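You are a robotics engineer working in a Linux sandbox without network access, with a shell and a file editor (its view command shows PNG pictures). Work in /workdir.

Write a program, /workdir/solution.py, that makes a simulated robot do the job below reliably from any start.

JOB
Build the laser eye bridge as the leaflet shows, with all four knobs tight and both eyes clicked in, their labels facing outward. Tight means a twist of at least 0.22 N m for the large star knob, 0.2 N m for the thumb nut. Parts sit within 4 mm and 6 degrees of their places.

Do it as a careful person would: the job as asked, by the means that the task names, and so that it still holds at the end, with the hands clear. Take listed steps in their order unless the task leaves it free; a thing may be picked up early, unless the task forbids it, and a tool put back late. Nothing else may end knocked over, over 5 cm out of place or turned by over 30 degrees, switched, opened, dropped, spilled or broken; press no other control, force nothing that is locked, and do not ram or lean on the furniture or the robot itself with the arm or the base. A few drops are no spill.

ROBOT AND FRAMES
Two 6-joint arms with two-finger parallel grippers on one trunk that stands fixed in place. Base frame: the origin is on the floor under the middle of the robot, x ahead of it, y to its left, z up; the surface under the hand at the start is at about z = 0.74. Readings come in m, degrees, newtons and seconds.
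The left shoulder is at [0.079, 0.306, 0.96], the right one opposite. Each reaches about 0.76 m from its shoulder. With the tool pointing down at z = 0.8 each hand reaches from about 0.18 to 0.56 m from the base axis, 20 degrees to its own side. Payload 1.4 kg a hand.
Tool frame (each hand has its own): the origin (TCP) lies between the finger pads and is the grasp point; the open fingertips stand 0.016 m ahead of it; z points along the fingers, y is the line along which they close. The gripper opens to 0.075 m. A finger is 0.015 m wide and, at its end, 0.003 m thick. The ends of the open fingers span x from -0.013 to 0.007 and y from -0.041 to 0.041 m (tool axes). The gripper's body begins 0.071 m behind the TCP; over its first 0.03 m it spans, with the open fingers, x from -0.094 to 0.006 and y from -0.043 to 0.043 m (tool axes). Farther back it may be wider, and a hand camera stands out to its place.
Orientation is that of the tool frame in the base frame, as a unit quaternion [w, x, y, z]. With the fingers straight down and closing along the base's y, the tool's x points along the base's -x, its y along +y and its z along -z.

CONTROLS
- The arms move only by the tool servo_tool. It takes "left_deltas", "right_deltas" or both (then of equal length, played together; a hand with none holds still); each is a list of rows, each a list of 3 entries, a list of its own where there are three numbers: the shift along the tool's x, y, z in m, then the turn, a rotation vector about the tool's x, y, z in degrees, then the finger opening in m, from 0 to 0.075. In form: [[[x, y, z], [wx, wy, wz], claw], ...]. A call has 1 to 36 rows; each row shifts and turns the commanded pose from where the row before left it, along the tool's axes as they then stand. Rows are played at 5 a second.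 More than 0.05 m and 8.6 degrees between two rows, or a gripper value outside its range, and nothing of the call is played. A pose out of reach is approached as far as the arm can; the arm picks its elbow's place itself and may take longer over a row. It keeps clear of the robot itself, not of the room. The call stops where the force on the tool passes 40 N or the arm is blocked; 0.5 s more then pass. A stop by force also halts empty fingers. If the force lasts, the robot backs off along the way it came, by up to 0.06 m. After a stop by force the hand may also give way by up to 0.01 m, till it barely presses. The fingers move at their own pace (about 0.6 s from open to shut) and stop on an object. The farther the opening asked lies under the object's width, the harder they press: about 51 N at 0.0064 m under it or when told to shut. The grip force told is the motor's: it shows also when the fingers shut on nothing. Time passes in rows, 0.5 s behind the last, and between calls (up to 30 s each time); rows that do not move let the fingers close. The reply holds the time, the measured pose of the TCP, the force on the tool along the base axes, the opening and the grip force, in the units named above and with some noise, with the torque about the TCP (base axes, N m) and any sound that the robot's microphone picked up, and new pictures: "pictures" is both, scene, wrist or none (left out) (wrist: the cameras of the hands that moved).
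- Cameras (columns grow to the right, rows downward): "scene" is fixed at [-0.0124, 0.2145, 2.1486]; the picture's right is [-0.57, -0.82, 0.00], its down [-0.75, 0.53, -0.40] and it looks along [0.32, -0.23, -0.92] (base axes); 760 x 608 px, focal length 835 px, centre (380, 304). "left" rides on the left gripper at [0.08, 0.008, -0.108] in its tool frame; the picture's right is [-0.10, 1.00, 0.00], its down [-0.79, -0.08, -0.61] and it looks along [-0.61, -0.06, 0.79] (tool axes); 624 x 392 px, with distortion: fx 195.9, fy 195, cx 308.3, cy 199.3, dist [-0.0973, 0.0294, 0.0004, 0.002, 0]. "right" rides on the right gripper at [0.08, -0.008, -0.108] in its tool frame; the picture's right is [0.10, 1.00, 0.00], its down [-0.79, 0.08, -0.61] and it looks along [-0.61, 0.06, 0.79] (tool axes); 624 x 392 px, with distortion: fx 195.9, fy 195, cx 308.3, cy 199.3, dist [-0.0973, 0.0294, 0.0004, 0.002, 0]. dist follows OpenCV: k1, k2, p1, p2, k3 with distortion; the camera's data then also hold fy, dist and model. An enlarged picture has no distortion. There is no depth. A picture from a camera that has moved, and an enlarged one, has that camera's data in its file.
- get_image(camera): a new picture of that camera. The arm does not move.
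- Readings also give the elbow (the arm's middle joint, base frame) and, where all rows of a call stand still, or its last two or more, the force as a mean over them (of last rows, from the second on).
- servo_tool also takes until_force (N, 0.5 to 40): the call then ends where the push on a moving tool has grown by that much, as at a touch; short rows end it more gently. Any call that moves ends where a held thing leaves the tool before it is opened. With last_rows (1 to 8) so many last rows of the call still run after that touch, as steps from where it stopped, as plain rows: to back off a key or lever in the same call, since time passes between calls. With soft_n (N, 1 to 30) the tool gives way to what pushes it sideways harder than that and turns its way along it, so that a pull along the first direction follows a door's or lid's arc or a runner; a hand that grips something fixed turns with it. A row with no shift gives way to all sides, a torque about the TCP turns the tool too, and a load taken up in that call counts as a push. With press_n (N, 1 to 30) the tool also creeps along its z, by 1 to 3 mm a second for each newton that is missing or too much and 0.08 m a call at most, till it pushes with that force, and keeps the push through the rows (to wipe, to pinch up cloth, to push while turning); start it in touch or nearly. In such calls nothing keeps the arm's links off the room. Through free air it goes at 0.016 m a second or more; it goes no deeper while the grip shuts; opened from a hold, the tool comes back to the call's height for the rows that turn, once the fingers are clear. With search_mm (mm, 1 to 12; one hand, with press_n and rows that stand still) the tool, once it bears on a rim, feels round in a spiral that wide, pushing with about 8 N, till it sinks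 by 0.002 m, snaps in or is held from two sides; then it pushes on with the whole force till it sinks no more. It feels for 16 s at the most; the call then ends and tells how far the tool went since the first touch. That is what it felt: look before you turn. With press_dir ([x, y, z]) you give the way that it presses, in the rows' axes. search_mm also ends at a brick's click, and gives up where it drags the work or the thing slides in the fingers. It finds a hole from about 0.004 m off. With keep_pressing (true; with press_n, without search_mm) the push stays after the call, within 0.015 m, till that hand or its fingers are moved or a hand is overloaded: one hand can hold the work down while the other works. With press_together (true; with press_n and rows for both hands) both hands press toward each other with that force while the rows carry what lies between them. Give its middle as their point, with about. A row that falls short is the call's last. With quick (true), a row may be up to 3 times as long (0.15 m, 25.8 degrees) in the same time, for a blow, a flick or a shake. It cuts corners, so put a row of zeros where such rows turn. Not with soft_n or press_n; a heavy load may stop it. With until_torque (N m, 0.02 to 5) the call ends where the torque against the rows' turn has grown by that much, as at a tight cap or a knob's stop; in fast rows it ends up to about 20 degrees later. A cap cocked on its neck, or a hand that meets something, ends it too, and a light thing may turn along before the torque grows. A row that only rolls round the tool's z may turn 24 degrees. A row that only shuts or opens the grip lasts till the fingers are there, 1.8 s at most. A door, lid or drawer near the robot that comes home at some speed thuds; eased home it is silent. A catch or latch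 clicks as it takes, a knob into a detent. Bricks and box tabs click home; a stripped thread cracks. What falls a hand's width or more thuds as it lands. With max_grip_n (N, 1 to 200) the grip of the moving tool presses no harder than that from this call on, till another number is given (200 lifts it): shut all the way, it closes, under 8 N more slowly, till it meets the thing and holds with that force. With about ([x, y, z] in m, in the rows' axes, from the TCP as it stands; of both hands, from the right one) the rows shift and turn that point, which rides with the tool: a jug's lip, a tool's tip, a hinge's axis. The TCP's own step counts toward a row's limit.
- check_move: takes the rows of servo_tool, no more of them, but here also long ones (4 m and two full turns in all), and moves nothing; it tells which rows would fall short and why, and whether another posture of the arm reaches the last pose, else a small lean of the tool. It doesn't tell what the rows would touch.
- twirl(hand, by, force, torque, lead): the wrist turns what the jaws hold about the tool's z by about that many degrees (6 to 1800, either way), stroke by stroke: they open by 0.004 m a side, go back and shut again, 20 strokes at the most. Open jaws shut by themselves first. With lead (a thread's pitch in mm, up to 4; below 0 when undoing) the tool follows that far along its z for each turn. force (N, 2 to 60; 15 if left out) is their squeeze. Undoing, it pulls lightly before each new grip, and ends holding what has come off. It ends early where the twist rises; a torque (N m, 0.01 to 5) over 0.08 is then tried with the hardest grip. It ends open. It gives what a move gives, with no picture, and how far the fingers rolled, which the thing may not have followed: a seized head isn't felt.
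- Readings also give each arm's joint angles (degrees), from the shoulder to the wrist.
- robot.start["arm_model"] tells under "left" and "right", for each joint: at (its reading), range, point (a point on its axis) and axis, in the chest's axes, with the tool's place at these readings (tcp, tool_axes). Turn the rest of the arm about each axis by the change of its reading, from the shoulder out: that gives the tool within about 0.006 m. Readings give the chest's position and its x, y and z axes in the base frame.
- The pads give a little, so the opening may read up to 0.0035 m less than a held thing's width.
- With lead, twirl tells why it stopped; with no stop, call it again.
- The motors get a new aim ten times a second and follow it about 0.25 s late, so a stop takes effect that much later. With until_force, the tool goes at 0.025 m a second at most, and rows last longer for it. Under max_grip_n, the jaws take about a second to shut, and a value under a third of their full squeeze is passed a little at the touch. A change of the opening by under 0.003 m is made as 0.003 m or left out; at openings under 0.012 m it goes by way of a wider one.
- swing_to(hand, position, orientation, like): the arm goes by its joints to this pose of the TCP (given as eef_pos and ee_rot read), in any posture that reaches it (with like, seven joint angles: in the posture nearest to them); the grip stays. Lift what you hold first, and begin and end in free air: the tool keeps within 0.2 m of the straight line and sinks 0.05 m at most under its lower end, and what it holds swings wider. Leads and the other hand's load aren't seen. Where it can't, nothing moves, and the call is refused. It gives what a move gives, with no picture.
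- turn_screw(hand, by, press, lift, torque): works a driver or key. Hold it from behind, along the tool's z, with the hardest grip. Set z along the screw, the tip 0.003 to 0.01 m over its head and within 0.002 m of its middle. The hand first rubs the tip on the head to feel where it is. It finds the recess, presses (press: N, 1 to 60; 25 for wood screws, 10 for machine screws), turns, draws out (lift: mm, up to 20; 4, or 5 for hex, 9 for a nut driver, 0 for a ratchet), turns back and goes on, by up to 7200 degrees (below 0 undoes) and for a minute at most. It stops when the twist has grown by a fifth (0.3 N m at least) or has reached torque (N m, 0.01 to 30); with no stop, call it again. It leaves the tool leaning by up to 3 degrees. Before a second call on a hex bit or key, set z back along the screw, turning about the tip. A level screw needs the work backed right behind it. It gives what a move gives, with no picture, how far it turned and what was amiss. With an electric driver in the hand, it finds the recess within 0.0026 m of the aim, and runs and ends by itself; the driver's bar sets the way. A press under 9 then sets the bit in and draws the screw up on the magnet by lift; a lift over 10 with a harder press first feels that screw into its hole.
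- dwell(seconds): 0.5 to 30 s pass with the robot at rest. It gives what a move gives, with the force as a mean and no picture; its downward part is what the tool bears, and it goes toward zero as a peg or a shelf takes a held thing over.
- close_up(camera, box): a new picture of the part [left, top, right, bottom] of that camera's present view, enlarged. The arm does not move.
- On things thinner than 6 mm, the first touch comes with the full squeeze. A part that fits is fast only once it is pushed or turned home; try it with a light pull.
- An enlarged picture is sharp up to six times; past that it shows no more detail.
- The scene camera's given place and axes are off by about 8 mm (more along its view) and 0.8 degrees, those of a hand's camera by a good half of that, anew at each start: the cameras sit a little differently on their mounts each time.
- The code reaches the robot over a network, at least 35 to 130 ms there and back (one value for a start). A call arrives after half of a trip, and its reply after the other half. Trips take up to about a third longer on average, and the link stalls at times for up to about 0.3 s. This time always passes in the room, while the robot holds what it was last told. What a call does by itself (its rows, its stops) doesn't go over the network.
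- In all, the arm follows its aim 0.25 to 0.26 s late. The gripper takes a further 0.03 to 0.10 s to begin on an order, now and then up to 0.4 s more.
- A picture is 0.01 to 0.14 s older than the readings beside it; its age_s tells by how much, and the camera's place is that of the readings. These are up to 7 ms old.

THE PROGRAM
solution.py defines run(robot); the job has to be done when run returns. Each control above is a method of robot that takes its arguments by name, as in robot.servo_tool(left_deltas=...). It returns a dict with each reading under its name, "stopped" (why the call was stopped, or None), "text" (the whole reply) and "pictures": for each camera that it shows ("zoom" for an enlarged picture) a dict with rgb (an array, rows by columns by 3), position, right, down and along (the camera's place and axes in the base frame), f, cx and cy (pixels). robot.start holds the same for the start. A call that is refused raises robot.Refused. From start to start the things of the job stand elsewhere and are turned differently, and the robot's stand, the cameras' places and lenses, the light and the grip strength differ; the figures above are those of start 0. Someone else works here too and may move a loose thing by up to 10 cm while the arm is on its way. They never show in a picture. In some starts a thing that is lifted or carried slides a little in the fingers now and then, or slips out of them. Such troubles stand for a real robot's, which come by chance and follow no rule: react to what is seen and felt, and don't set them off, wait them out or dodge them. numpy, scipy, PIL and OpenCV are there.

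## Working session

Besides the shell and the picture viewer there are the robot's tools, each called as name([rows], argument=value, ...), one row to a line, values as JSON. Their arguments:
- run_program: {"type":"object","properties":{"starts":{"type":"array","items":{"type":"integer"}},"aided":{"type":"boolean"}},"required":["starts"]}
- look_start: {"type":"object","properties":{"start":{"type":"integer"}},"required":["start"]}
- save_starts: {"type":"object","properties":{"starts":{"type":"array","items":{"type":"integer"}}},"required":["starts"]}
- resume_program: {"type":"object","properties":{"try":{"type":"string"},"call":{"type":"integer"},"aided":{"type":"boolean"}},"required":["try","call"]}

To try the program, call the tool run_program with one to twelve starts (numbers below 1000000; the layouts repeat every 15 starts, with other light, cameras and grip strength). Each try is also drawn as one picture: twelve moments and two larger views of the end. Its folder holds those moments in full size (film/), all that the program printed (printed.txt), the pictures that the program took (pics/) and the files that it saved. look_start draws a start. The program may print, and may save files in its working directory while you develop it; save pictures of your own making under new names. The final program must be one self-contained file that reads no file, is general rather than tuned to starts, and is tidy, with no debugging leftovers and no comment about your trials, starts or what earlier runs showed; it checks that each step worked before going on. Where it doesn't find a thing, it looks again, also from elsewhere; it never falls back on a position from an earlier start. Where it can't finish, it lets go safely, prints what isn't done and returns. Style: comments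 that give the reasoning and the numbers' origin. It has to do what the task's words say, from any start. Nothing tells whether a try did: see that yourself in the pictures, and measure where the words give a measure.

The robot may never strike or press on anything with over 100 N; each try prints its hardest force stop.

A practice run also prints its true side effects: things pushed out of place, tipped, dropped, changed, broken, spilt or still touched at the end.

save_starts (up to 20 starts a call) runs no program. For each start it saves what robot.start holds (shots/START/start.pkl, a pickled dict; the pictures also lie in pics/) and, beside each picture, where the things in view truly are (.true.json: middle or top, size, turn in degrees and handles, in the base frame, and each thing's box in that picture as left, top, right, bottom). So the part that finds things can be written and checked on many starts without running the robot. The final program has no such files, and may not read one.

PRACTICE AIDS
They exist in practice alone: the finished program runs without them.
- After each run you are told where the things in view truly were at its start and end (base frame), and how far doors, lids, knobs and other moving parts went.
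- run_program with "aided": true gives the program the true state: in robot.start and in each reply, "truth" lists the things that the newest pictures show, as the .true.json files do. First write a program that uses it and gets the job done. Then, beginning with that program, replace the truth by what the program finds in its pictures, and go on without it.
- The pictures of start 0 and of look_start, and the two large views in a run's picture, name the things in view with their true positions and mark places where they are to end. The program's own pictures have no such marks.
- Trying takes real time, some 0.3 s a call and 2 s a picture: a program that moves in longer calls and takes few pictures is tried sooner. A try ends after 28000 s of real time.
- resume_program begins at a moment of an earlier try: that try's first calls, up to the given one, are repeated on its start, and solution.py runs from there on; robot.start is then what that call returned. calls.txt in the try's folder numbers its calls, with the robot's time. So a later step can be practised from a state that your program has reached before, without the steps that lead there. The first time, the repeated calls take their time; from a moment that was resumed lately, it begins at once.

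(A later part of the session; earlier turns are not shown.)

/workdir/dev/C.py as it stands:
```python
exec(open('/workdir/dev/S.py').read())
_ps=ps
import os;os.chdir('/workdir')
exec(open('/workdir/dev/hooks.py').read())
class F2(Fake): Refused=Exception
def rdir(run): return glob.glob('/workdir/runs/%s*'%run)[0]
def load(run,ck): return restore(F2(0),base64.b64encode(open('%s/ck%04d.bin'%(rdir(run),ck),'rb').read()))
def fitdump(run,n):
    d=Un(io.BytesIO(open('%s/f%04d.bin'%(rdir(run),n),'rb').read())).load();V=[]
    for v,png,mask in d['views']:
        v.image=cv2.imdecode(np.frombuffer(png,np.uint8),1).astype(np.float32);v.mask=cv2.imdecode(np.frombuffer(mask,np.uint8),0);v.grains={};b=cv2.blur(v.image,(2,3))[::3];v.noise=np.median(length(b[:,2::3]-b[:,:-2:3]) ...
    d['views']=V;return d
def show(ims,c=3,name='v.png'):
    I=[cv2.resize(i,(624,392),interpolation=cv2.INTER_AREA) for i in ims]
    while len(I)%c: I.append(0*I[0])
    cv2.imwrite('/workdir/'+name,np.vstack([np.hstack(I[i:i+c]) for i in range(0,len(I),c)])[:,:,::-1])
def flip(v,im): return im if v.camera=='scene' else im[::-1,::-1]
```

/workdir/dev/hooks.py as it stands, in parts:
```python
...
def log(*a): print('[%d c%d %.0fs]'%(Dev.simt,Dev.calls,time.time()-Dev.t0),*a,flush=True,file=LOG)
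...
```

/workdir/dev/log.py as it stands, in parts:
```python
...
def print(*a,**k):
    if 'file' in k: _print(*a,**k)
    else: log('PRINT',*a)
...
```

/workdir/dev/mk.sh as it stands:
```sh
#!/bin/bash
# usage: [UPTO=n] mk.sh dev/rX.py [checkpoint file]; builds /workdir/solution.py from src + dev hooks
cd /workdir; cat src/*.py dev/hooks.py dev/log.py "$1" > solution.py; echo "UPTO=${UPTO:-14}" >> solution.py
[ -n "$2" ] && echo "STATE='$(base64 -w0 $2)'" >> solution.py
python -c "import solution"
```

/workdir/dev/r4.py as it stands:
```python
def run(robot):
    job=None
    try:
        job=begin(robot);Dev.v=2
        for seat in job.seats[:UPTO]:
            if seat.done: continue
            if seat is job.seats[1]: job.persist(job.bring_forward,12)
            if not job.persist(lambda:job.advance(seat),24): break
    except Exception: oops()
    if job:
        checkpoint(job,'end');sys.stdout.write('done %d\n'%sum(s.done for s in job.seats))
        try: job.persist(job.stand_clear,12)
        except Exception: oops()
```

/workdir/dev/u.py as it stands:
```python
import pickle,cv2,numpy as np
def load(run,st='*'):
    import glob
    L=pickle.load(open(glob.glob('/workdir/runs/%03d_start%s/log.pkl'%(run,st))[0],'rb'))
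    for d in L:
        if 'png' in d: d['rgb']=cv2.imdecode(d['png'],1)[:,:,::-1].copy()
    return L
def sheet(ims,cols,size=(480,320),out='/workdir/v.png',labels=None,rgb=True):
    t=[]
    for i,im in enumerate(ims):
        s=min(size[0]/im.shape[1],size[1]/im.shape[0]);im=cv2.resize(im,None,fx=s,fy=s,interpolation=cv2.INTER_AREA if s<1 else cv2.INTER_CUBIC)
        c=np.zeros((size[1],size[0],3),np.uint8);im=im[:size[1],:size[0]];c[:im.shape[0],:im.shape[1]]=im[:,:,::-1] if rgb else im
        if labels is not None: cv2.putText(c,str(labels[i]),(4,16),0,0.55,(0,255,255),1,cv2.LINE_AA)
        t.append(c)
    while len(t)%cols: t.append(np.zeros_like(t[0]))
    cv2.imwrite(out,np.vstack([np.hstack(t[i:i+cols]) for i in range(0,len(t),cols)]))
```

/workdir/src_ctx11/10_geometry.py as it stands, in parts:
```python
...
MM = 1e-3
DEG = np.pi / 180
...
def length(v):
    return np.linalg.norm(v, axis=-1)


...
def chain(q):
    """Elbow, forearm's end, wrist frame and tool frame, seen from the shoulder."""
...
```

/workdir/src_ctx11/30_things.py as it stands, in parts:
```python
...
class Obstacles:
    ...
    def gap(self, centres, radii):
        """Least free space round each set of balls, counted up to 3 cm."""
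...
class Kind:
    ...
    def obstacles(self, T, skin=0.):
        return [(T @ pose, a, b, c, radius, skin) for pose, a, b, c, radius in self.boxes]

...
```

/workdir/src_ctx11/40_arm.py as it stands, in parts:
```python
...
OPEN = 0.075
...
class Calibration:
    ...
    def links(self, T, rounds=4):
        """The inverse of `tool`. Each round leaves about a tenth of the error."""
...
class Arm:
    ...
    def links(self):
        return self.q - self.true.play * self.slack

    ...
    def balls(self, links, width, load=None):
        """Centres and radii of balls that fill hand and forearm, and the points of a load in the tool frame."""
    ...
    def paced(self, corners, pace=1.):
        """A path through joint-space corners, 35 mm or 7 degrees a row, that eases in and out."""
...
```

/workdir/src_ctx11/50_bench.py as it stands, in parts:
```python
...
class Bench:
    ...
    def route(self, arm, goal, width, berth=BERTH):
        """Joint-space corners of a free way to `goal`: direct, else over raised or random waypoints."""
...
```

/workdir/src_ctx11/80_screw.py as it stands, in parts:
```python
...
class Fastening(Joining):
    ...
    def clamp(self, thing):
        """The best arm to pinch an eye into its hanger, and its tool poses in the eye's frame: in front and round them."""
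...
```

```bash
cd /workdir && dev/mk.sh dev/r4.py && cat dev/mis.sh dev/lg.sh dev/seg.sh
```

```text
#!/bin/bash
# mishaps per run
for d in /workdir/runs/$1*; do echo "== ${d##*/} $(tail -1 $d/printed.txt)"; grep -E "PRINT|STOPPED|EXTRA|SIGHT|ASIDE|picked False|scan [a-z]+ [-+]|Error|GiveUp" $d/log.txt | grep -v "torque grew\|raise \|EXTRA {.stops\|picked False" | sed -E 's/^\[([0-9]+) (c[0-9]+) [0-9]+s\] +/\2 /; s/PRINT Step not done, as //; s/; trying again.//; s/; the commanded.*//; s/ +/ /g; s/in hand pinch//' | awk -v from=${2:-75} '{c=substr($1,2)+0; if(c>0&&c<from)next; k=$0; sub(/^c[0-9]+ /,"",k); if(k==p){n++}else{if(p!="")print l (n>1?" x" n:""); l=substr($0,1,150);p=k;n=1}} END{print l (n>1?" x" n:"")}'; done
#!/bin/bash
# lg.sh RUN [level] [from-pattern]
f=$(ls -d /workdir/runs/$1*|head -1)/log.txt
case ${2:-0} in 0) P='fit |grip |  go |line |settle |bear |checkpoint|measure|picked True|^  [A-Z ]';; 1) P='fit |grip |  go |line |settle |^  [A-Z ]';; 2) P='fit |^  [A-Z ]';; *) P='^  [A-Z ]';; esac
sed -n "/${3:-checkpoint}/,\$p" $f | grep -Ev "$P" | grep -v "EXTRA {.stops" | sed -E 's/^\[([0-9]+) (c[0-9]+) [0-9]+s\] +/\1 \2 /; s/ +/ /g' | cut -c1-170
#!/bin/bash
# seg.sh RUN_startS level from to
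/workdir/dev/lg.sh $1 $2 | awk -v a=$3 -v b=$4 '{c=substr($2,2)+0; if(c>=a&&c<=b){$1="";print}}' | sed -E 's/ seat-nominal.*//' | cut -c1-${5:-150}
```

run_program(starts=[52,54,57])

```text
start 52: the program ran to its end; ended at 2565 s after 1462 calls; force stops 0; side effects: none; picture: runs/038_start52/film.png
truly, at the start (base frame, m): cross bar middle [0.626, -0.08, 0.754], turned 75.0 degrees; bridge post middle [0.63, 0.27, 0.823], turned -90.0 degrees; height spacer middle [0.552, 0.299, 0.749], turned -128.0 degrees; sensor hanger middle [0.442, -0.122, 0.769], turned -86.0 degrees; bridge post middle [0.63, 0.21, 0.823], turned -90.0 degrees; height spacer middle [0.343, 0.282, 0.749], turned -56.0 degrees; sensor hanger middle [0.602, -0.322, 0.769], turned -30.0 degrees; reflector strip middle [0.338, -0.34, 0.748], turned 55.0 degrees; large star knob middle [0.419, 0.047, 0.753], turned 86.0 degrees; thumb nut middle [0.627, 0.343, 0.753], turned -20.0 degrees; laser eye middle [0.371, -0.228, 0.748], turned 122.0 degrees; large star knob middle [0.421, 0.218, 0.753], turned 2.0 degrees; thumb nut middle [0.476, 0.34, 0.753], turned 88.0 degrees; laser eye middle [0.534, -0.424, 0.748], turned 47.0 degrees
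truly, at the end (base frame, m): cross bar middle [0.505, -0.05, 0.893], turned 90.0 degrees; bridge post middle [0.505, -0.175, 0.827], turned -91.0 degrees; height spacer middle [0.505, 0.075, 0.87], turned -170.0 degrees; sensor hanger middle [0.494, -0.095, 0.87], turned -90.0 degrees; bridge post middle [0.505, 0.075, 0.827], turned -91.0 degrees; height spacer middle [0.505, -0.175, 0.87], turned -89.0 degrees; sensor hanger middle [0.494, -0.004, 0.87], turned -90.0 degrees; reflector strip middle [0.482, -0.05, 0.756], turned -90.0 degrees; large star knob middle [0.505, -0.175, 0.908], turned 97.0 degrees; thumb nut middle [0.505, -0.095, 0.912], turned -15.0 degrees; laser eye middle [0.482, -0.095, 0.87], turned -90.0 degrees; large star knob middle [0.505, 0.075, 0.908], turned 60.0 degrees; thumb nut middle [0.505, -0.005, 0.912], turned -6.0 degrees; laser eye middle [0.482, -0.004, 0.87], turned -90.0 degrees
done 14

start 54: the program ran to its end; ended at 2466 s after 1460 calls; force stops 0; side effects: none; picture: runs/038_start54/film.png
truly, at the start (base frame, m): cross bar middle [0.662, -0.242, 0.754], turned 3.0 degrees; bridge post middle [0.63, 0.42, 0.823], turned -90.0 degrees; height spacer middle [0.599, 0.532, 0.749], turned 154.0 degrees; sensor hanger middle [0.422, -0.265, 0.769], turned -178.0 degrees; bridge post middle [0.63, 0.36, 0.823], turned -90.0 degrees; height spacer middle [0.251, 0.452, 0.749], turned 88.0 degrees; sensor hanger middle [0.585, -0.342, 0.769], turned 93.0 degrees; reflector strip middle [0.405, -0.138, 0.748], turned 153.0 degrees; large star knob middle [0.594, 0.244, 0.753], turned 141.0 degrees; thumb nut middle [0.382, 0.141, 0.753], turned 107.0 degrees; laser eye middle [0.562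, -0.103, 0.748], turned -9.0 degrees; large star knob middle [0.566, 0.144, 0.753], turned -147.0 degrees; thumb nut middle [0.442, 0.299, 0.753], turned -46.0 degrees; laser eye middle [0.405, 0.016, 0.748], turned -127.0 degrees
truly, at the end (base frame, m): cross bar middle [0.505, 0.099, 0.893], turned -90.0 degrees; bridge post middle [0.505, 0.225, 0.827], turned -91.0 degrees; height spacer middle [0.505, -0.024, 0.87], turned 89.0 degrees; sensor hanger middle [0.494, 0.055, 0.87], turned -90.0 degrees; bridge post middle [0.505, -0.025, 0.827], turned 179.0 degrees; height spacer middle [0.504, 0.224, 0.87], turned -69.0 degrees; sensor hanger middle [0.493, 0.144, 0.87], turned -90.0 degrees; reflector strip middle [0.483, 0.1, 0.756], turned 90.0 degrees; large star knob middle [0.505, 0.225, 0.908], turned 130.0 degrees; thumb nut middle [0.505, 0.144, 0.912], turned 65.0 degrees; laser eye middle [0.482, 0.143, 0.87], turned -90.0 degrees; large star knob middle [0.505, -0.025, 0.908], turned 160.0 degrees; thumb nut middle [0.505, 0.054, 0.912], turned -2.0 degrees; laser eye middle [0.482, 0.055, 0.87], turned -90.0 degrees
done 14

start 57: the program ran to its end; ended at 2532 s after 1425 calls; force stops 0; side effects: none; picture: runs/038_start57/film.png
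truly, at the start (base frame, m): cross bar middle [0.651, -0.1, 0.754], turned -88.0 degrees; bridge post middle [0.63, 0.42, 0.823], turned -90.0 degrees; height spacer middle [0.485, 0.391, 0.749], turned -124.0 degrees; sensor hanger middle [0.478, -0.082, 0.769], turned -64.0 degrees; bridge post middle [0.63, 0.36, 0.823], turned -90.0 degrees; height spacer middle [0.461, 0.556, 0.749], turned 80.0 degrees; sensor hanger middle [0.38, -0.042, 0.769], turned 68.0 degrees; reflector strip middle [0.428, -0.408, 0.748], turned -2.0 degrees; large star knob middle [0.422, 0.172, 0.753], turned 52.0 degrees; thumb nut middle [0.346, 0.298, 0.753], turned 131.0 degrees; laser eye middle [0.378, 0.049, 0.748], turned -42.0 degrees; large star knob middle [0.559, 0.234, 0.753], turned -39.0 degrees; thumb nut middle [0.639, 0.227, 0.753], turned -53.0 degrees; laser eye middle [0.605, 0.133, 0.748], turned -82.0 degrees
truly, at the end (base frame, m): cross bar middle [0.505, 0.099, 0.893], turned -90.0 degrees; bridge post middle [0.505, 0.225, 0.827], turned -91.0 degrees; height spacer middle [0.505, 0.224, 0.87], turned -142.0 degrees; sensor hanger middle [0.493, 0.144, 0.87], turned -90.0 degrees; bridge post middle [0.505, -0.025, 0.827], turned 179.0 degrees; height spacer middle [0.504, -0.025, 0.87], turned 9.0 degrees; sensor hanger middle [0.494, 0.054, 0.87], turned -90.0 degrees; reflector strip middle [0.483, 0.1, 0.756], turned -90.0 degrees; large star knob middle [0.505, -0.025, 0.908], turned 43.0 degrees; thumb nut middle [0.505, 0.144, 0.912], turned -171.0 degrees; laser eye middle [0.482, 0.054, 0.87], turned -90.0 degrees; large star knob middle [0.505, 0.225, 0.908], turned -40.0 degrees; thumb nut middle [0.505, 0.054, 0.912], turned -62.0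 degrees; laser eye middle [0.482, 0.144, 0.87], turned -90.0 degrees
solution.py:2700: UserWarning: Gimbal lock detected. Setting third angle to zero since it is not possible to uniquely determine all angles.
  h=lambda *a,**k:g(f,*a,**k)
done 14
```

```bash
cd /workdir; dev/mis.sh 038; for s in 52 54 57; do echo; dev/lg.sh 038_start$s 2 | awk '/PRESS/{p=1} /checkpoint/{p=0} p' | grep -v 'line \| go ' | cut -c1-140; done
```

```text
== 038_start52 done 14
c77 scan scene +leaflet [836. 20. 848.] up[-0. 0. 1.] +rack [626. 238. 755.] up[0. 0. 1.] +post [626. 208. 813.] up[0. 0. 1.] +post [626. 268. 813.] u
c210 the post has slid in the fingers
c686 the hanger has slid in the fingers x2
c1280 STOPPED servo_tool stopped in row 26 (left hand): the held thing left the tool
c1280 EXTRA {'heard': 'thud'}
c1281 the left hand was stopped on its way: stopped in row 26 (left hand): the held thing left the tool
c1292 scan scene +laser eye [346. 116. 750.] up[ 0. 1. -0.]
c1352 EXTRA {'heard': 'snap'} x2
== 038_start54 done 14
c298 the post does not sit in its place
c406 there is no free way for the right hand x6
c431 scan scene -hanger [ 595. -339. 759.] +hanger [ 495. -340. 758.] up[ 0. -0. 1.]
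c846 STOPPED servo_tool stopped in row 6 (left hand): the held thing left the tool
c847 the left hand was stopped: stopped in row 6 (left hand): the held thing left the tool
c850 scan scene +hanger [282. -99. 755.] up[ 0. -0.9 0.5]
c1381 EXTRA {'heard': 'snap'} x2
== 038_start57 done 14
c78 scan left +post [616. 348. 826.] up[-0. 0. -1.] +rack [633. 384. 756.] up[0. 0. 1.] +post [632. 353. 813.] up[0. 0. 1.]
c102 scan scene +leaflet [829. 182. 848.] up[0. 0. 1.]
c104 SIGHT reflector strip False [0.00 0.00 0.00 | 0.00 0.00 0.00] pic 0
c106 scan scene +reflector strip [ 453. -347. 749.] up[ 0. -0. 1.]
c212 SIGHT post False [0.00 0.00 0.00 | 0.00 0.00 0.00] pic 0
c219 scan scene +post [633. 413. 814.] up[0. 0. 1.]
c1295 EXTRA {'heard': 'snap'}
c1303 SIGHT laser eye False [0.00 0.00 0.00 | 0.00 0.00 0.00] pic 0
c1312 scan left +laser eye [603. 126. 750.] up[-0. -1. -0.]
c1407 the laser eye has not clicked in
c1418 EXTRA {'heard': 'snap'}

2358 c1345 PRESS
2365 c1347 grip 75.0 -> 75.0 0.0 moved [0.21 0.31 -1.26 | 0.37 0.26 0.04]
2365 c1347 settle [-1.13 -0.57 1.51 | 0.32 -0.15 -0.67] -> [-1.13 -0.57 1.51 | 0.32 -0.15 -0.67] True 0
2368 c1350 settle [-0.64 -1.11 -0.53 | 0.22 0.29 -0.03] -> [-0.64 -1.11 -0.53 | 0.22 0.29 -0.03] True 0
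2369 c1351 grip 61.0 -> 61.2 1.0 moved [0.16 -0.15 -0.36 | 0.18 0.16 0.03]
2375 c1352 SOUND heard: snap
2375 c1352 EXTRA {'heard': 'snap'}
2375 c1352 grip 0.0 -> 53.2 59.7 moved [1.02 -0.43 2.52 | -0.40 -0.39 0.09]
2376 c1353 grip 75.0 -> 75.0 0.0 moved [-0.02 -0.17 -2.00 | 0.74 0.48 -0.01]
2378 c1355 votes laser eye [ 1. 0. -1. 0.] 0.28/0.40 -0.28/0.40 pic 571
2378 c1357 gauge laser eye -1.7 [-0.97 -2.05 -2.17 | -0.24 -0.12 0.46]
2528 c1447 PRESS
2541 c1450 grip 75.0 -> 75.0 0.1 moved [0.35 -0.29 0.38 | -0.04 -0.03 -0.00]
2541 c1450 settle [-1.93 -0.81 -0.69 | -0.27 -0.06 0.03] -> [-1.93 -0.81 -0.69 | -0.27 -0.06 0.03] True 0
2544 c1453 settle [0.28 0.07 -0.83 | -0.62 -0.07 0.26] -> [0.28 0.07 -0.83 | -0.62 -0.07 0.26] True 0
2545 c1454 grip 61.0 -> 61.0 0.0 moved [0.08 -0.62 -0.74 | -0.00 0.00 -0.04]
2551 c1455 SOUND heard: snap
2551 c1455 EXTRA {'heard': 'snap'}
2551 c1455 grip 0.0 -> 53.0 59.9 moved [0.58 -0.16 1.55 | -0.37 -0.27 -0.05]
2552 c1456 grip 75.0 -> 75.0 0.1 moved [-0.06 0.04 -0.74 | 0.21 0.13 0.02]
2555 c1458 votes laser eye [ 1. 0. -1. 0.] 0.27/0.40 -0.27/0.40 pic 627
2555 c1460 gauge laser eye -1.7 [-0.86 -0.99 -2.91 | -0.14 -0.05 0.33]

2305 c1370 PRESS
2319 c1373 grip 75.0 -> 75.0 0.0 moved [0.04 -0.09 -0.24 | -0.08 0.05 -0.01]
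2321 c1375 settle [2.35 -8.44 -4.51 | -1.63 -0.53 -0.13] -> [1.24 0.77 0.85 | -0.85 -0.94 0.46] True 2
2324 c1379 settle [1.70 -1.18 -0.20 | -1.12 -0.06 0.01] -> [1.28 -0.87 0.02 | -0.99 -0.15 0.05] True 1
2326 c1380 grip 61.0 -> 61.1 0.8 moved [0.33 0.96 0.28 | 0.06 -0.04 0.35]
2331 c1381 SOUND heard: snap
2331 c1381 EXTRA {'heard': 'snap'}
2331 c1381 grip 0.0 -> 53.6 58.2 moved [0.87 0.01 1.75 | 0.06 -0.29 0.09]
2332 c1382 grip 75.0 -> 75.0 0.1 moved [0.01 -0.02 -0.22 | 0.14 0.04 -0.02]
2335 c1384 votes laser eye [ 1. 0. -1. 0.] 0.37/0.40 -0.37/0.40 pic 471
2335 c1386 gauge laser eye -1.6 [-1.53 0.48 -1.77 | 0.33 -0.11 -0.40]
2425 c1442 PRESS
2438 c1445 grip 75.0 -> 75.0 0.1 moved [0.12 -0.06 -0.01 | -0.03 0.03 -0.02]
2440 c1447 settle [-0.60 -4.59 -5.77 | -1.50 -0.53 0.61] -> [1.62 -2.71 -0.93 | -0.41 -0.72 0.02] True 2
2444 c1451 settle [0.29 -3.85 -5.63 | -0.70 0.49 -0.42] -> [-0.61 -1.25 -0.75 | -0.28 -0.61 0.64] True 1
2445 c1452 grip 61.0 -> 61.1 0.9 moved [0.19 -0.03 -0.28 | 0.26 0.15 0.01]
2451 c1453 SOUND heard: snap
2451 c1453 EXTRA {'heard': 'snap'}
2451 c1453 grip 0.0 -> 53.2 57.5 moved [0.33 0.35 2.25 | -0.10 -0.42 0.01]
2452 c1454 grip 75.0 -> 75.0 0.0 moved [-0.02 -0.02 0.14 | 0.06 0.01 -0.00]
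2455 c1456 votes laser eye [ 1. 0. -1. 0.] 0.39/0.40 -0.39/0.40 pic 516
2455 c1458 gauge laser eye 0.4 [-1.82 -0.82 -1.00 | 0.25 0.32 0.70]

2256 c1284 PRESS
2270 c1287 grip 75.0 -> 75.1 0.1 moved [0.49 -0.31 0.24 | -0.00 -0.01 -0.04]
2273 c1289 settle [-7.17 0.45 -10.34 | -0.92 -0.25 0.82] -> [-2.05 1.65 3.12 | -0.06 -0.65 0.80] False 2
2276 c1293 settle [-0.29 3.00 -0.03 | -0.01 -0.21 0.83] -> [-1.04 0.32 -1.26 | -0.29 -0.06 0.24] True 1
2277 c1294 grip 61.0 -> 60.9 0.0 moved [-0.65 0.87 0.24 | -0.00 -0.01 0.11]
2283 c1295 SOUND heard: snap
2283 c1295 EXTRA {'heard': 'snap'}
2283 c1295 grip 0.0 -> 53.1 53.9 moved [0.29 0.51 0.65 | -0.06 -0.01 0.02]
2285 c1296 grip 75.0 -> 75.1 0.1 moved [0.19 -0.09 -0.82 | 0.50 0.01 0.01]
2287 c1298 votes laser eye [-1. 0. -1. 0.] 0.15/0.40 -0.15/0.40 pic 573
2287 c1300 gauge laser eye -1.4 [-0.41 0.16 -1.38 | 0.34 -0.47 -0.48]
2465 c1392 PRESS
2481 c1396 settle [-8.33 -1.03 -32.56 | -4.61 2.67 1.25] -> [-3.28 -2.29 -29.60 | -4.28 3.65 -0.51] False 2
2488 c1403 settle [11.28 -12.48 -33.60 | -6.05 4.01 -1.14] -> [11.10 -11.33 -34.04 | -7.65 4.84 -1.47] False 4
2489 c1404 grip 61.0 -> 60.0 0.1 moved [0.15 1.47 -5.56 | -0.88 0.85 0.41]
2491 c1405 grip 0.0 -> 0.0 38.6 moved [1.17 0.31 -28.38 | -4.43 2.62 1.08]
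2492 c1406 grip 75.0 -> 73.4 0.1 moved [-0.20 -5.23 33.42 | 5.78 -4.17 -2.48]
2495 c1407 PRINT Step not done, as the laser eye has not clicked in; trying again.
2500 c1409 PRESS
2506 c1412 settle [-2.47 11.23 16.31 | 1.82 -1.71 0.99] -> [-1.28 0.44 0.44 | -0.12 -0.29 0.50] True 2
2510 c1416 settle [0.06 1.30 6.00 | 0.85 -0.27 0.72] -> [-0.68 -0.84 -1.29 | -0.45 0.81 0.51] True 1
2512 c1417 grip 61.0 -> 60.6 0.0 moved [0.12 0.45 0.41 | 0.15 -0.10 0.19]
2517 c1418 SOUND heard: snap
2517 c1418 EXTRA {'heard': 'snap'}
2517 c1418 grip 0.0 -> 53.1 54.5 moved [-0.02 0.64 0.47 | -0.48 -0.17 0.19]
2519 c1419 grip 75.0 -> 75.1 0.1 moved [-0.27 0.27 1.39 | 0.22 -0.27 0.05]
2521 c1421 votes laser eye [ 1. 0. -1. 0.] 0.41/0.40 -0.41/0.40 pic 632
2521 c1423 gauge laser eye -1.7 [-1.16 -0.58 -2.02 | 0.08 0.48 0.26]
```

View /workdir/runs/038_start54/film.png

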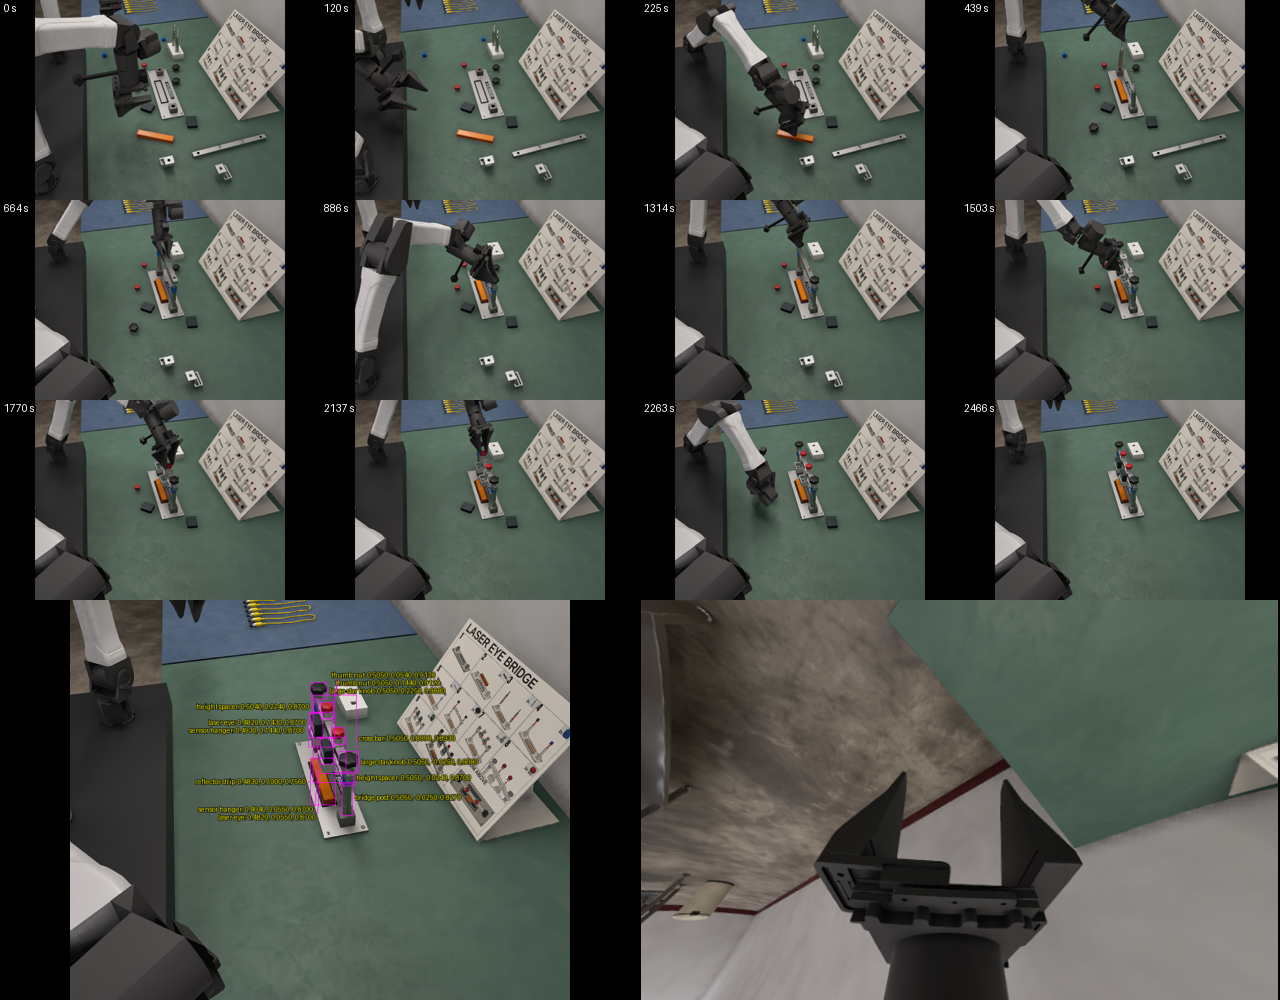

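```bash
cd /workdir && dev/seg.sh 038_start57 3 1385 1412 190; echo; dev/seg.sh 038_start54 2 396 431 150
```

```text
 c1385 line False err [-0.37 0.08 -3.74 | 0.01 -0.10 -0.03] F [0.6, -0.3, 5.5] sag [ 0.01 -0.42 0.68 -0.56 -0.08 -0.03]
 c1387 grip 42.6 -> 42.0 0.1 moved [-0.09 -0.07 -0.07 | -0.03 0.02 0.00]
 c1389 grip 51.1 -> 51.0 0.1 moved [0.44 0.06 0.21 | -0.04 -0.09 0.02]
 c1391 fit seat q 0.84 n 515 [0.42 -0.62 0.12 | 0.06 0.09 0.17] pic 618
 c1391 fit laser eye q 0.63 n 140 [-0.06 0.16 1.20 | -0.00 -0.13 0.04] pic 620
 c1391 fit laser eye q 0.56 n 161 [-0.14 0.22 -1.22 | 0.08 -0.08 0.24] pic 622
 c1391 fit laser eye q 0.57 n 163 [-0.21 0.28 -7.17 | 0.12 -0.18 0.56] pic 624
 c1391 fit laser eye q 0.40 n 109 [-0.23 0.24 -1.88 | 0.07 -0.13 0.75] pic 626
 c1391 gauge laser eye 1.2 [0.36 -0.46 1.32 | 0.07 -0.12 0.19]
 c1392 line err [-0.98 0.28 0.38 | -0.12 -0.04 -0.07] F [0.6, 1.1, -2.1] sag [ 0.01 -0.52 0.79 -0.6 0.07 -0.03]
 c1392 === checkpoint 1392 laser eye
 c1392 PRESS
 c1393 go left [52. 5. 97. 69. 1. 7.] err [-0.24 -0.47 0.07 -0.33 -0.31 -0.2 ] 4s
 c1394 go right [ 63. 63. 97. -71. 42. -89.] err [-0.63 -1.89 -1.64 -1.97 0.66 -0.28] 13s
 c1396 settle [-8.33 -1.03 -32.56 | -4.61 2.67 1.25] -> [-3.28 -2.29 -29.60 | -4.28 3.65 -0.51] False 2
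 c1398 fit seat q 0.88 n 351 [-2.19 -0.12 -4.60 | -0.00 0.13 0.48] pic 628
 c1399 line err [11.28 -12.48 -33.60 | -6.05 4.01 -1.14] F [-12.2, -7.0, 13.6] sag [-1. 2. 2. 2.5 0.13 1.01]
 c1403 settle [11.28 -12.48 -33.60 | -6.05 4.01 -1.14] -> [11.10 -11.33 -34.04 | -7.65 4.84 -1.47] False 4
 c1404 grip 61.0 -> 60.0 0.1 moved [0.15 1.47 -5.56 | -0.88 0.85 0.41]
 c1405 grip 0.0 -> 0.0 38.6 moved [1.17 0.31 -28.38 | -4.43 2.62 1.08]
 c1406 grip 75.0 -> 73.4 0.1 moved [-0.20 -5.23 33.42 | 5.78 -4.17 -2.48]
 c1407 line False err [-1.89 9.14 21.54 | 1.99 -3.09 1.06] F [-1.5, -1.6, 1.9] sag [-1. 2. 2. 2.5 0.87 1.5 ]
 c1407 PRINT Step not done, as the laser eye has not clicked in; trying again.
 c1409 line err [-4.95 13.45 38.44 | 4.20 -3.99 1.69] F [0.6, 1.5, -2.7] sag [-0.45 0.41 1.72 -0.35 0.68 -0.35]
 c1409 === checkpoint 1409 laser eye
 c1409 PRESS
 c1410 go right [ 63. 63. 97. -71. 42. -89.] err [-0.72 0.61 1.32 1.11 0.23 0.89] 4s
 c1412 settle [-2.47 11.23 16.31 | 1.82 -1.71 0.99] -> [-1.28 0.44 0.44 | -0.12 -0.29 0.50] True 2

 c396 grip 26.0 -> 26.2 0.1 moved [-0.80 0.99 0.10 | 0.22 -0.29 0.12]
 c397 go right [15. 52. 80. 12. 38. 38.] err [ 0.09 0.13 -0.74 0.84 -0.22 -0.11] 14s
 c399 line err [-2.28 -1.06 -2.73 | -0.26 0.57 -0.10] F [-1.1, -0.1, 1.8] sag [-0.12 0.01 -0.12 -0.21 0.02 -0.16]
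 c401 line err [0.32 0.90 -1.31 | 0.07 0.02 -0.03] F [-1.9, 0.1, 0.5] sag [-0.09 0.09 -0.2 -0.19 0.02 -0.12]
 c402 settle [0.32 0.90 -1.31 | 0.07 0.02 -0.03] -> [-1.34 0.78 -0.82 | -0.72 0.22 -0.36] True 1
 c404 grip 0.0 -> 6.5 58.3 moved [0.01 -0.25 -0.32 | 0.01 0.01 -0.05]
 c405 line err [1.23 0.06 5.68 | 0.25 -0.64 -0.23] F [-0.4, -0.2, -5.3] sag [-0.05 -0.18 -0.16 0.07 0.05 0.02]
 c406 picked True moved [-0.26 -1.68 0.19 | -0.57 -0.04 0.11] in hand pinch [-43.59 -0.81 28. ]
 c406 === checkpoint 406 cross bar held
 c406 PRINT Step not done, as there is no free way for the right hand; trying again.
 c408 line err [0.87 -0.15 3.17 | -0.18 -0.28 -0.15] F [0.0, -0.7, -4.5] sag [-0.05 -0.24 -0.23 0.14 0.24 0.02]
 c408 === checkpoint 408 cross bar held
 c408 PRINT Step not done, as there is no free way for the right hand; trying again.
 c410 line err [-0.52 -0.54 2.22 | 0.11 -0.31 -0.02] F [0.1, 0.2, -4.2] sag [-0.05 -0.4 -0.06 0.03 0.24 0.02]
 c410 === checkpoint 410 cross bar held
 c410 PRINT Step not done, as there is no free way for the right hand; trying again.
 c412 line err [0.50 -0.39 1.60 | 0.00 -0.05 -0.02] F [1.4, -0.1, -3.4] sag [-0.05 -0.41 -0.14 0.12 0.24 0.02]
 c412 === checkpoint 412 cross bar held
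 c412 PRINT Step not done, as there is no free way for the right hand; trying again.
 c414 line err [1.18 0.29 1.17 | 0.02 -0.23 0.01] F [-0.5, -0.1, -5.0] sag [-0.05 -0.39 -0.23 0.11 0.24 0.02]
 c414 === checkpoint 414 cross bar held
 c414 PUT cross bar (310.0 260.0 740.0 | 100.0 0.0 0.0)
 c414 PRINT Step not done, as there is no free way for the right hand; trying again.
 c416 line err [0.15 -0.19 -1.82 | 0.11 -0.13 -0.11] F [0.1, -1.0, -5.4] sag [-0.05 -0.4 -0.09 -0.05 0.24 0.11]
 c416 === checkpoint 416 cross bar held
 c416 PUT cross bar (310.0 260.0 740.0 | 100.0 0.0 0.0)
 c416 PRINT Step not done, as there is no free way for the right hand; trying again.
 c418 line err [0.49 0.03 -1.27 | -0.08 0.52 -0.04] F [-6.1, -1.9, -4.8] sag [-0.05 0.62 -2. 1.55 0.24 0.16]
 c418 === checkpoint 418 cross bar held
 c418 PUT cross bar (310.0 260.0 740.0 | 100.0 0.0 0.0)
 c419 go right [64. 46. 91. -7. 3. 2.] err [-0.21 0.87 -2. 1.42 0.21 0.51] 7s
 c421 line err [-1.51 -1.03 1.61 | 0.46 0.11 0.00] F [0.2, -0.1, 0.3] sag [-0.08 0.19 -0.45 -0.01 0.2 0.02]
 c422 settle [-1.51 -1.03 1.61 | 0.46 0.11 0.00] -> [-2.55 -3.47 -0.77 | -0.28 0.35 0.08] True 1
 c425 grip 10.1 -> 10.6 0.0 moved [2.59 5.32 5.12 | 1.66 -0.85 0.04]
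 c427 grip 18.6 -> 18.6 0.1 moved [-0.16 -0.03 -0.13 | -0.04 -0.00 -0.00]
 c428 line err [-0.80 -2.32 -0.73 | -0.25 0.22 -0.09] F [-1.5, -1.0, -1.8] sag [-0.08 0.11 -0.3 0.1 0.2 0.16]
 c429 put True [-1.12 2.00 -0.33 | 0.13 -0.32 -0.06]
 c429 === checkpoint 429 cross bar
 c431 scan scene -hanger [ 595. -339. 759.] +hanger [ 495. -340. 758.] up[ 0. -0. 1.]
 c431 PICK cross bar [308.83 261.98 747.94] left cost 3.3 tilt 25 open 36 pinch [ 0. -0. 13.]
```

```bash
cd /workdir && cat dev/t37.py; grep -n "PINCH =\|def pointing\|def level_axis\|def room" -A6 src/10_geometry.py src/30_things.py | head -70
```

```text
exec(open('/workdir/dev/C.py').read())
for run,ck in (('38',1627),('41',1449),('43',1340),('45',1511),('46',1327)):
    j=load('035_start'+run,ck);b=j.bench
    for a in b.arms: a.q=a.aim=a.home;a.width=OPEN
    for s in j.seats[-2:]:
        try: a,f,t=j.hands.clamp(s.thing)
        except Mishap as e: print(run,e,s.thing.middle);continue
        L=a.true.links(s.thing.T@np.array([f,t]));t0=time.time();r=b.route(a,L[0],OPEN)
        print(run,(s.thing.middle/MM).round(),a.name,(L/DEG).round().tolist(),'dip %.0f hd %.0f'%(np.arcsin(-t[2,2])/DEG,np.arctan2(t[1,2],t[0,2])/DEG),(b.obstacles().gap(*a.balls(L,OPEN))/MM).round(1),len(r),'%.1fs'%(time.time()-t0))
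src/10_geometry.py:101:def pointing(azimuth, tilt):
src/10_geometry.py-102-    """Tool with level jaws, its fingers leaning from straight down toward `azimuth`."""
src/10_geometry.py-103-    return turn(2, azimuth) @ turn(1, np.pi - tilt)
src/10_geometry.py-104-
src/10_geometry.py-105-
src/10_geometry.py-106-# ----------------------------------------------------------------------------------------------
src/10_geometry.py-107-# The arm's chain. Lengths and joint ranges are those of robot.start["arm_model"].
--
src/10_geometry.py:151:def room(q):
src/10_geometry.py-152-    """How far the tightest joint is from its limit; negative beyond it."""
src/10_geometry.py-153-    return np.minimum(q - JOINT_LOW, JOINT_HIGH - q).min(-1)
src/10_geometry.py-154-
src/10_geometry.py-155-
src/10_geometry.py-156-def gravity_load(q):
src/10_geometry.py-157-    """Rough share of the arm's weight that bends each joint, about 1 at full stretch."""
--
src/30_things.py:13:PINCH = np.array([-1.5, 0., 7.]) * MM
src/30_things.py-14-
src/30_things.py-15-
src/30_things.py-16-def base_shape():
src/30_things.py-17-    shape = Shape().mark(rectangle(319, 93.95, PLATE_TOP - 0.7, 0, -7.65), tint=(1, -0.7, 1), weight=0.5)
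src/30_things.py-18-    shape.solid(np.vstack([rectangle(319, 93.6, z, 0, -7.53) for z in (0, PLATE_TOP - 0.9)]))
src/30_things.py-19-    shape.mark(rectangle(119.7, 15.7, PLATE_TOP, 0, 18.05), tint=DARK)                   # the name plate
--
src/30_things.py:250:def level_axis(degrees):
src/30_things.py-251-    return np.array([np.cos(degrees * DEG), np.sin(degrees * DEG), 0.])
src/30_things.py-252-
src/30_things.py-253-
src/30_things.py-254-def both_ways(grips):
src/30_things.py-255-    return [(point, sign * np.array(axis), width, cost) for point, axis, width, cost in grips for sign in (1, -1)]
src/30_things.py-256-
```

```bash
cd /workdir && cat > dev/t37.py <<'EOF'
exec(open('/workdir/dev/C.py').read())
for run,ck in (('035_start38',1627),('035_start41',1449),('035_start43',1340),('035_start45',1511),('035_start46',1327),('038_start57',1392),('038_start54',1442),('038_start52',1447)):
    j=load(run,ck);b=j.bench
    for a in b.arms: a.q=a.aim=a.home;a.width=OPEN
    for s in j.seats[-2:]:
        try: a,f,t=j.hands.clamp(s.thing)
        except Mishap as e: print(run,e,s.thing.middle);continue
        L=a.true.links(s.thing.T@np.array([f,t]));t0=time.time();r=b.route(a,L[0],OPEN)
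        P=a.paced(r);G=b.obstacles().gap(*a.balls(P,OPEN))
        print(run,(s.thing.middle/MM).round(),a.name,(L/DEG).round().astype(int).tolist(),'dip %.0f hd %.0f'%(np.arcsin(-t[2,2])/DEG,np.arctan2(t[1,2],t[0,2])/DEG),(b.obstacles().gap(*a.balls(L,OPEN))/MM).round(1),'route gap %.0f'%(G.min()/MM))
EOF
python dev/t37.py; sed -n 108,150p src/10_geometry.py
```

```text
035_start38 [478.  55. 868.] right [[62, 64, 96, -69, 66, -90], [59, 65, 92, -67, 63, -90]] dip -0 hd 85 [16.2  8.6] route gap 11
035_start38 [478. 145. 868.] right [[63, 64, 96, -70, 42, -90], [60, 66, 90, -66, 40, -90]] dip -0 hd 110 [14.6  7.6] route gap 8
035_start41 [482. -91. 868.] left [[-63, 64, 96, -68, -57, 86], [-60, 65, 91, -65, -55, 86]] dip -0 hd 85 [16.1  8.4] route gap 11
035_start41 [481.  -1. 868.] right [[57, 62, 101, -70, 72, -86], [54, 63, 99, -68, 69, -86]] dip -0 hd 75 [15.4  8.2] route gap 14
035_start43 [479. -49. 868.] left [[-63, 61, 101, -73, -69, 88], [-60, 62, 98, -71, -66, 89]] dip -0 hd 95 [16.2  8.6] route gap 11
035_start43 [479.  41. 868.] right [[61, 62, 99, -69, 66, -95], [59, 64, 95, -67, 63, -95]] dip -0 hd 85 [16.2  8.6] route gap 11
035_start45 [ 485. -141.  868.] left [[-65, 64, 93, -70, -50, 89], [-63, 67, 87, -67, -48, 89]] dip -0 hd 75 [15.1  7.8] route gap 9
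035_start45 [484. -51. 868.] left [[-63, 63, 98, -72, -68, 88], [-60, 64, 94, -70, -65, 89]] dip -0 hd 95 [16.2  8.6] route gap 11
035_start46 [470. -55. 868.] left [[-62, 62, 99, -70, -67, 91], [-59, 64, 95, -68, -64, 91]] dip -0 hd 95 [16.2  8.6] route gap 11
035_start46 [471.  35. 868.] right [[62, 63, 96, -70, 71, -87], [59, 64, 93, -68, 68, -87]] dip -0 hd 80 [15.9  8.4] route gap 11
038_start57 [479.  50. 870.] right [[62, 63, 97, -69, 66, -88], [59, 64, 93, -67, 63, -89]] dip -0 hd 85 [15.5  9.2] route gap 11
038_start57 [480. 140. 870.] right [[63, 63, 97, -71, 42, -89], [61, 65, 91, -67, 40, -89]] dip -0 hd 110 [13.7  8.3] route gap 8
038_start54 [484.  57. 870.] right [[61, 62, 100, -70, 62, -90], [59, 63, 96, -68, 59, -90]] dip -0 hd 90 [15.8  9.5] route gap 12
038_start54 [483. 147. 870.] right [[61, 62, 100, -71, 37, -90], [60, 65, 93, -67, 35, -90]] dip -0 hd 115 [13.1  8.2] route gap 4
038_start52 [476. -96. 870.] left [[-65, 64, 92, -66, -67, 83], [-63, 66, 87, -64, -64, 84]] dip -0 hd 90 [15.8  9.5] route gap 9
038_start52 [476.  -6. 870.] left [[-61, 59, 106, -74, -73, 83], [-58, 60, 103, -73, -70, 83]] dip -0 hd 100 [15.1  9. ] route gap 11
# ----------------------------------------------------------------------------------------------

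SHOULDER_OUT, UPPER_ARM, FOREARM, ELBOW_OUT, WRIST = 0.02, 0.264, 0.245, 0.06, 0.074
WRIST_TO_TCP = np.array([0.044, 0., 0.1663])
ELBOW_STRAIGHT = np.arctan2(ELBOW_OUT, FOREARM)
# Some degrees inside the true ranges, since the command has to lead the joint against friction.
# The elbow stays bent by 12 degrees, which costs 3 mm of reach and keeps it off its singularity;
# folded tighter than 138 degrees it can bring the hand against the shoulder.
JOINT_LOW = np.array([-110, -60, 12 + ELBOW_STRAIGHT / DEG, -84, -84, -114]) * DEG
JOINT_HIGH = np.array([110, 114, 138, 84, 84, 114]) * DEG


def chain(q):
    """Elbow, forearm's end, wrist frame and tool frame, seen from the shoulder."""
    a, b, c = q[..., 1], q[..., 1] + q[..., 2], q[..., 1] + q[..., 2] + q[..., 3]
    out = np.stack([np.cos(q[..., 0]), np.sin(q[..., 0]), 0 * a], -1)

    def step(r, z):
        return out * r[..., None] + UP * z[..., None]

    elbow = step(SHOULDER_OUT + UPPER_ARM * np.sin(a), UPPER_ARM * np.cos(a))
    end = elbow + step(FOREARM * np.sin(b) - ELBOW_OUT * np.cos(b), FOREARM * np.cos(b) + ELBOW_OUT * np.sin(b))
    wrist = frame(p=end + step(WRIST * np.sin(c), WRIST * np.cos(c))) @ turn(2, q[..., 0]) @ turn(1, c)
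    return elbow, end, wrist, wrist @ turn(0, q[..., 4]) @ turn(2, q[..., 5]) @ frame(p=WRIST_TO_TCP)


def joints_for(T):
    """Inverse of `chain`, elbow up. Out of reach, the elbow comes out straight."""
    R = T[..., :3, :3]
    w = T[..., :3, 3] - R @ WRIST_TO_TCP
    heading = np.arctan2(w[..., 1], w[..., 0])
    M = turn(2, -heading)[..., :3, :3] @ R
    pitch = np.arctan2(M[..., 0, 2], M[..., 2, 2]) % (2 * np.pi)
    r = np.hypot(w[..., 0], w[..., 1]) - SHOULDER_OUT - WRIST * np.sin(pitch)
    z = w[..., 2] - WRIST * np.cos(pitch)
    a, b = UPPER_ARM, np.hypot(FOREARM, ELBOW_OUT)
    bend = np.arccos(np.clip((r * r + z * z - a * a - b * b) / (2 * a * b), -1, 1))
    lift = np.arctan2(r, z) - np.arctan2(b * np.sin(bend), a + b * np.cos(bend))
    elbow = bend + ELBOW_STRAIGHT
    return np.stack([heading, lift, elbow, pitch - lift - elbow, -np.arcsin(np.clip(M[..., 1, 2], -1, 1)),
                     np.arctan2(M[..., 1, 0], M[..., 1, 1])], -1)
```

```bash
cd /workdir && cat > dev/t40.py <<'EOF'
exec(open('/workdir/dev/S.py').read())
import re
E=[];Ls=[]
for f in sorted(glob.glob('/workdir/runs/03[58]_*/log.txt')):
    for l in open(f):
        m=re.search(r' (c\d+) .* go (\w+) \[(.*?)\] err \[(.*?)\]',l)
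        if m:
            q=np.array(m[3].split(),float)*DEG;e=np.array(m[4].split(),float)*DEG
            E.append((length(chain(q+e)[3][:3,3]-chain(q)[3][:3,3])/MM,f[14:25],m[1],m[3],m[4]))
        m=re.search(r' (c\d+) .* line  err \[(.*?) \|.*?F (\[.*?\])',l)
        if m: Ls.append((length(np.array(m[2].split(),float)),f[14:25],m[1],m[2],m[3]))
for A in (E,Ls):
    A.sort(reverse=True);print(len(A),np.percentile([e[0] for e in A],[50,90,99]))
    for e in A[:14]: print('%.1f'%e[0],*e[1:])
EOF
python dev/t40.py
```

```text
1021 [ 2.86  5.98 11.57]
33.9 038_start57 c1394  63.  63.  97. -71.  42. -89. -0.63 -1.89 -1.64 -1.97  0.66 -0.28
29.4 035_start39 c562 -22.  61.  62.  19. -19. -24.  0.32  2.09  1.01 -0.18 -0.63 -0.08
28.4 035_start44 c1340 -45.  29.  82.  17. -20. -16.  0.56  3.55 -0.29 -1.73  1.27  1.26
20.1 038_start57 c1410  63.  63.  97. -71.  42. -89. -0.72  0.61  1.32  1.11  0.23  0.89
15.6 035_start38 c816  38.  37. 101.  51.  -5.   6.  0.11 -1.16 -0.59 -1.88  1.2  -0.28
13.4 038_start57 c1317 -52.   5.  97.  69.  -1.  -7.  0.36  0.12  2.37 -0.43  0.87  0.55
12.7 038_start57 c1287  62.  63.  97. -69.  66. -88. -0.77 -1.67 -0.85  3.41  0.04  1.71
12.4 038_start54 c1388  12.  65.  37.  62. -41. -39. -0.26 -0.11  3.28 -4.52 -1.27 -1.03
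12.4 035_start41 c1452 -32.  23.  95.  14.  14.   9.  0.76 -1.06 -0.21 -0.02  0.36  0.07
11.8 035_start41 c367  14.  24.  80.  49.  -9. -11.  0.19  1.33  0.2   0.36 -0.04 -0.02
11.6 038_start57 c1306 -52.   5.  97.  69.  -1.  -7.  1.05  0.25  2.21 -2.2   0.59  0.51
11.5 035_start41 c705   1.  37. 103.  17.  50.  62. -0.01  1.76 -0.68  0.44 -0.6   0.75
11.5 035_start49 c1615 -55.  55.  75.  32.  33. -81.  1.2  -0.35 -0.36  0.97  0.04  0.97
11.3 035_start46 c318 52.  5. 96. 69.  1.  7. -0.36 -0.65  2.72 -1.11 -0.04 -0.25
1333 [ 2.12  5.08 17.66]
72.5 035_start39 c571 9.14 -6.46 71.68 [-5.6, 2.2, -23.7]
69.7 035_start39 c550 1.33 10.42 -68.87 [-4.0, -0.3, 24.1]
60.5 035_start39 c608 5.70 0.23 -60.24 [-6.6, 1.9, -1.7]
56.3 035_start39 c588 4.18 -5.73 55.87 [-10.7, 4.9, -28.0]
50.2 035_start38 c815 -19.11 -6.42 -45.96 [-1.1, -1.9, -3.0]
41.0 038_start57 c1409 -4.95 13.45 38.44 [0.6, 1.5, -2.7]
37.6 038_start57 c1399 11.28 -12.48 -33.60 [-12.2, -7.0, 13.6]
37.3 035_start39 c555 -8.07 -0.50 36.41 [-7.3, 1.8, -0.4]
23.3 035_start44 c1339 0.91 1.59 23.18 [-6.6, 5.4, -19.9]
22.0 035_start44 c1347 1.68 1.19 21.87 [4.8, 0.7, -30.1]
21.5 035_start44 c1360 -1.40 1.29 21.37 [0.6, 1.9, -25.6]
20.4 035_start44 c1367 -1.89 1.38 20.25 [-2.4, 5.5, -29.6]
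19.2 038_start52 c840 -9.31 -3.73 -16.38 [-2.9, -3.3, -1.9]
17.8 035_start39 c560 -1.20 -4.03 17.27 [-0.7, 0.8, 0.5]
```

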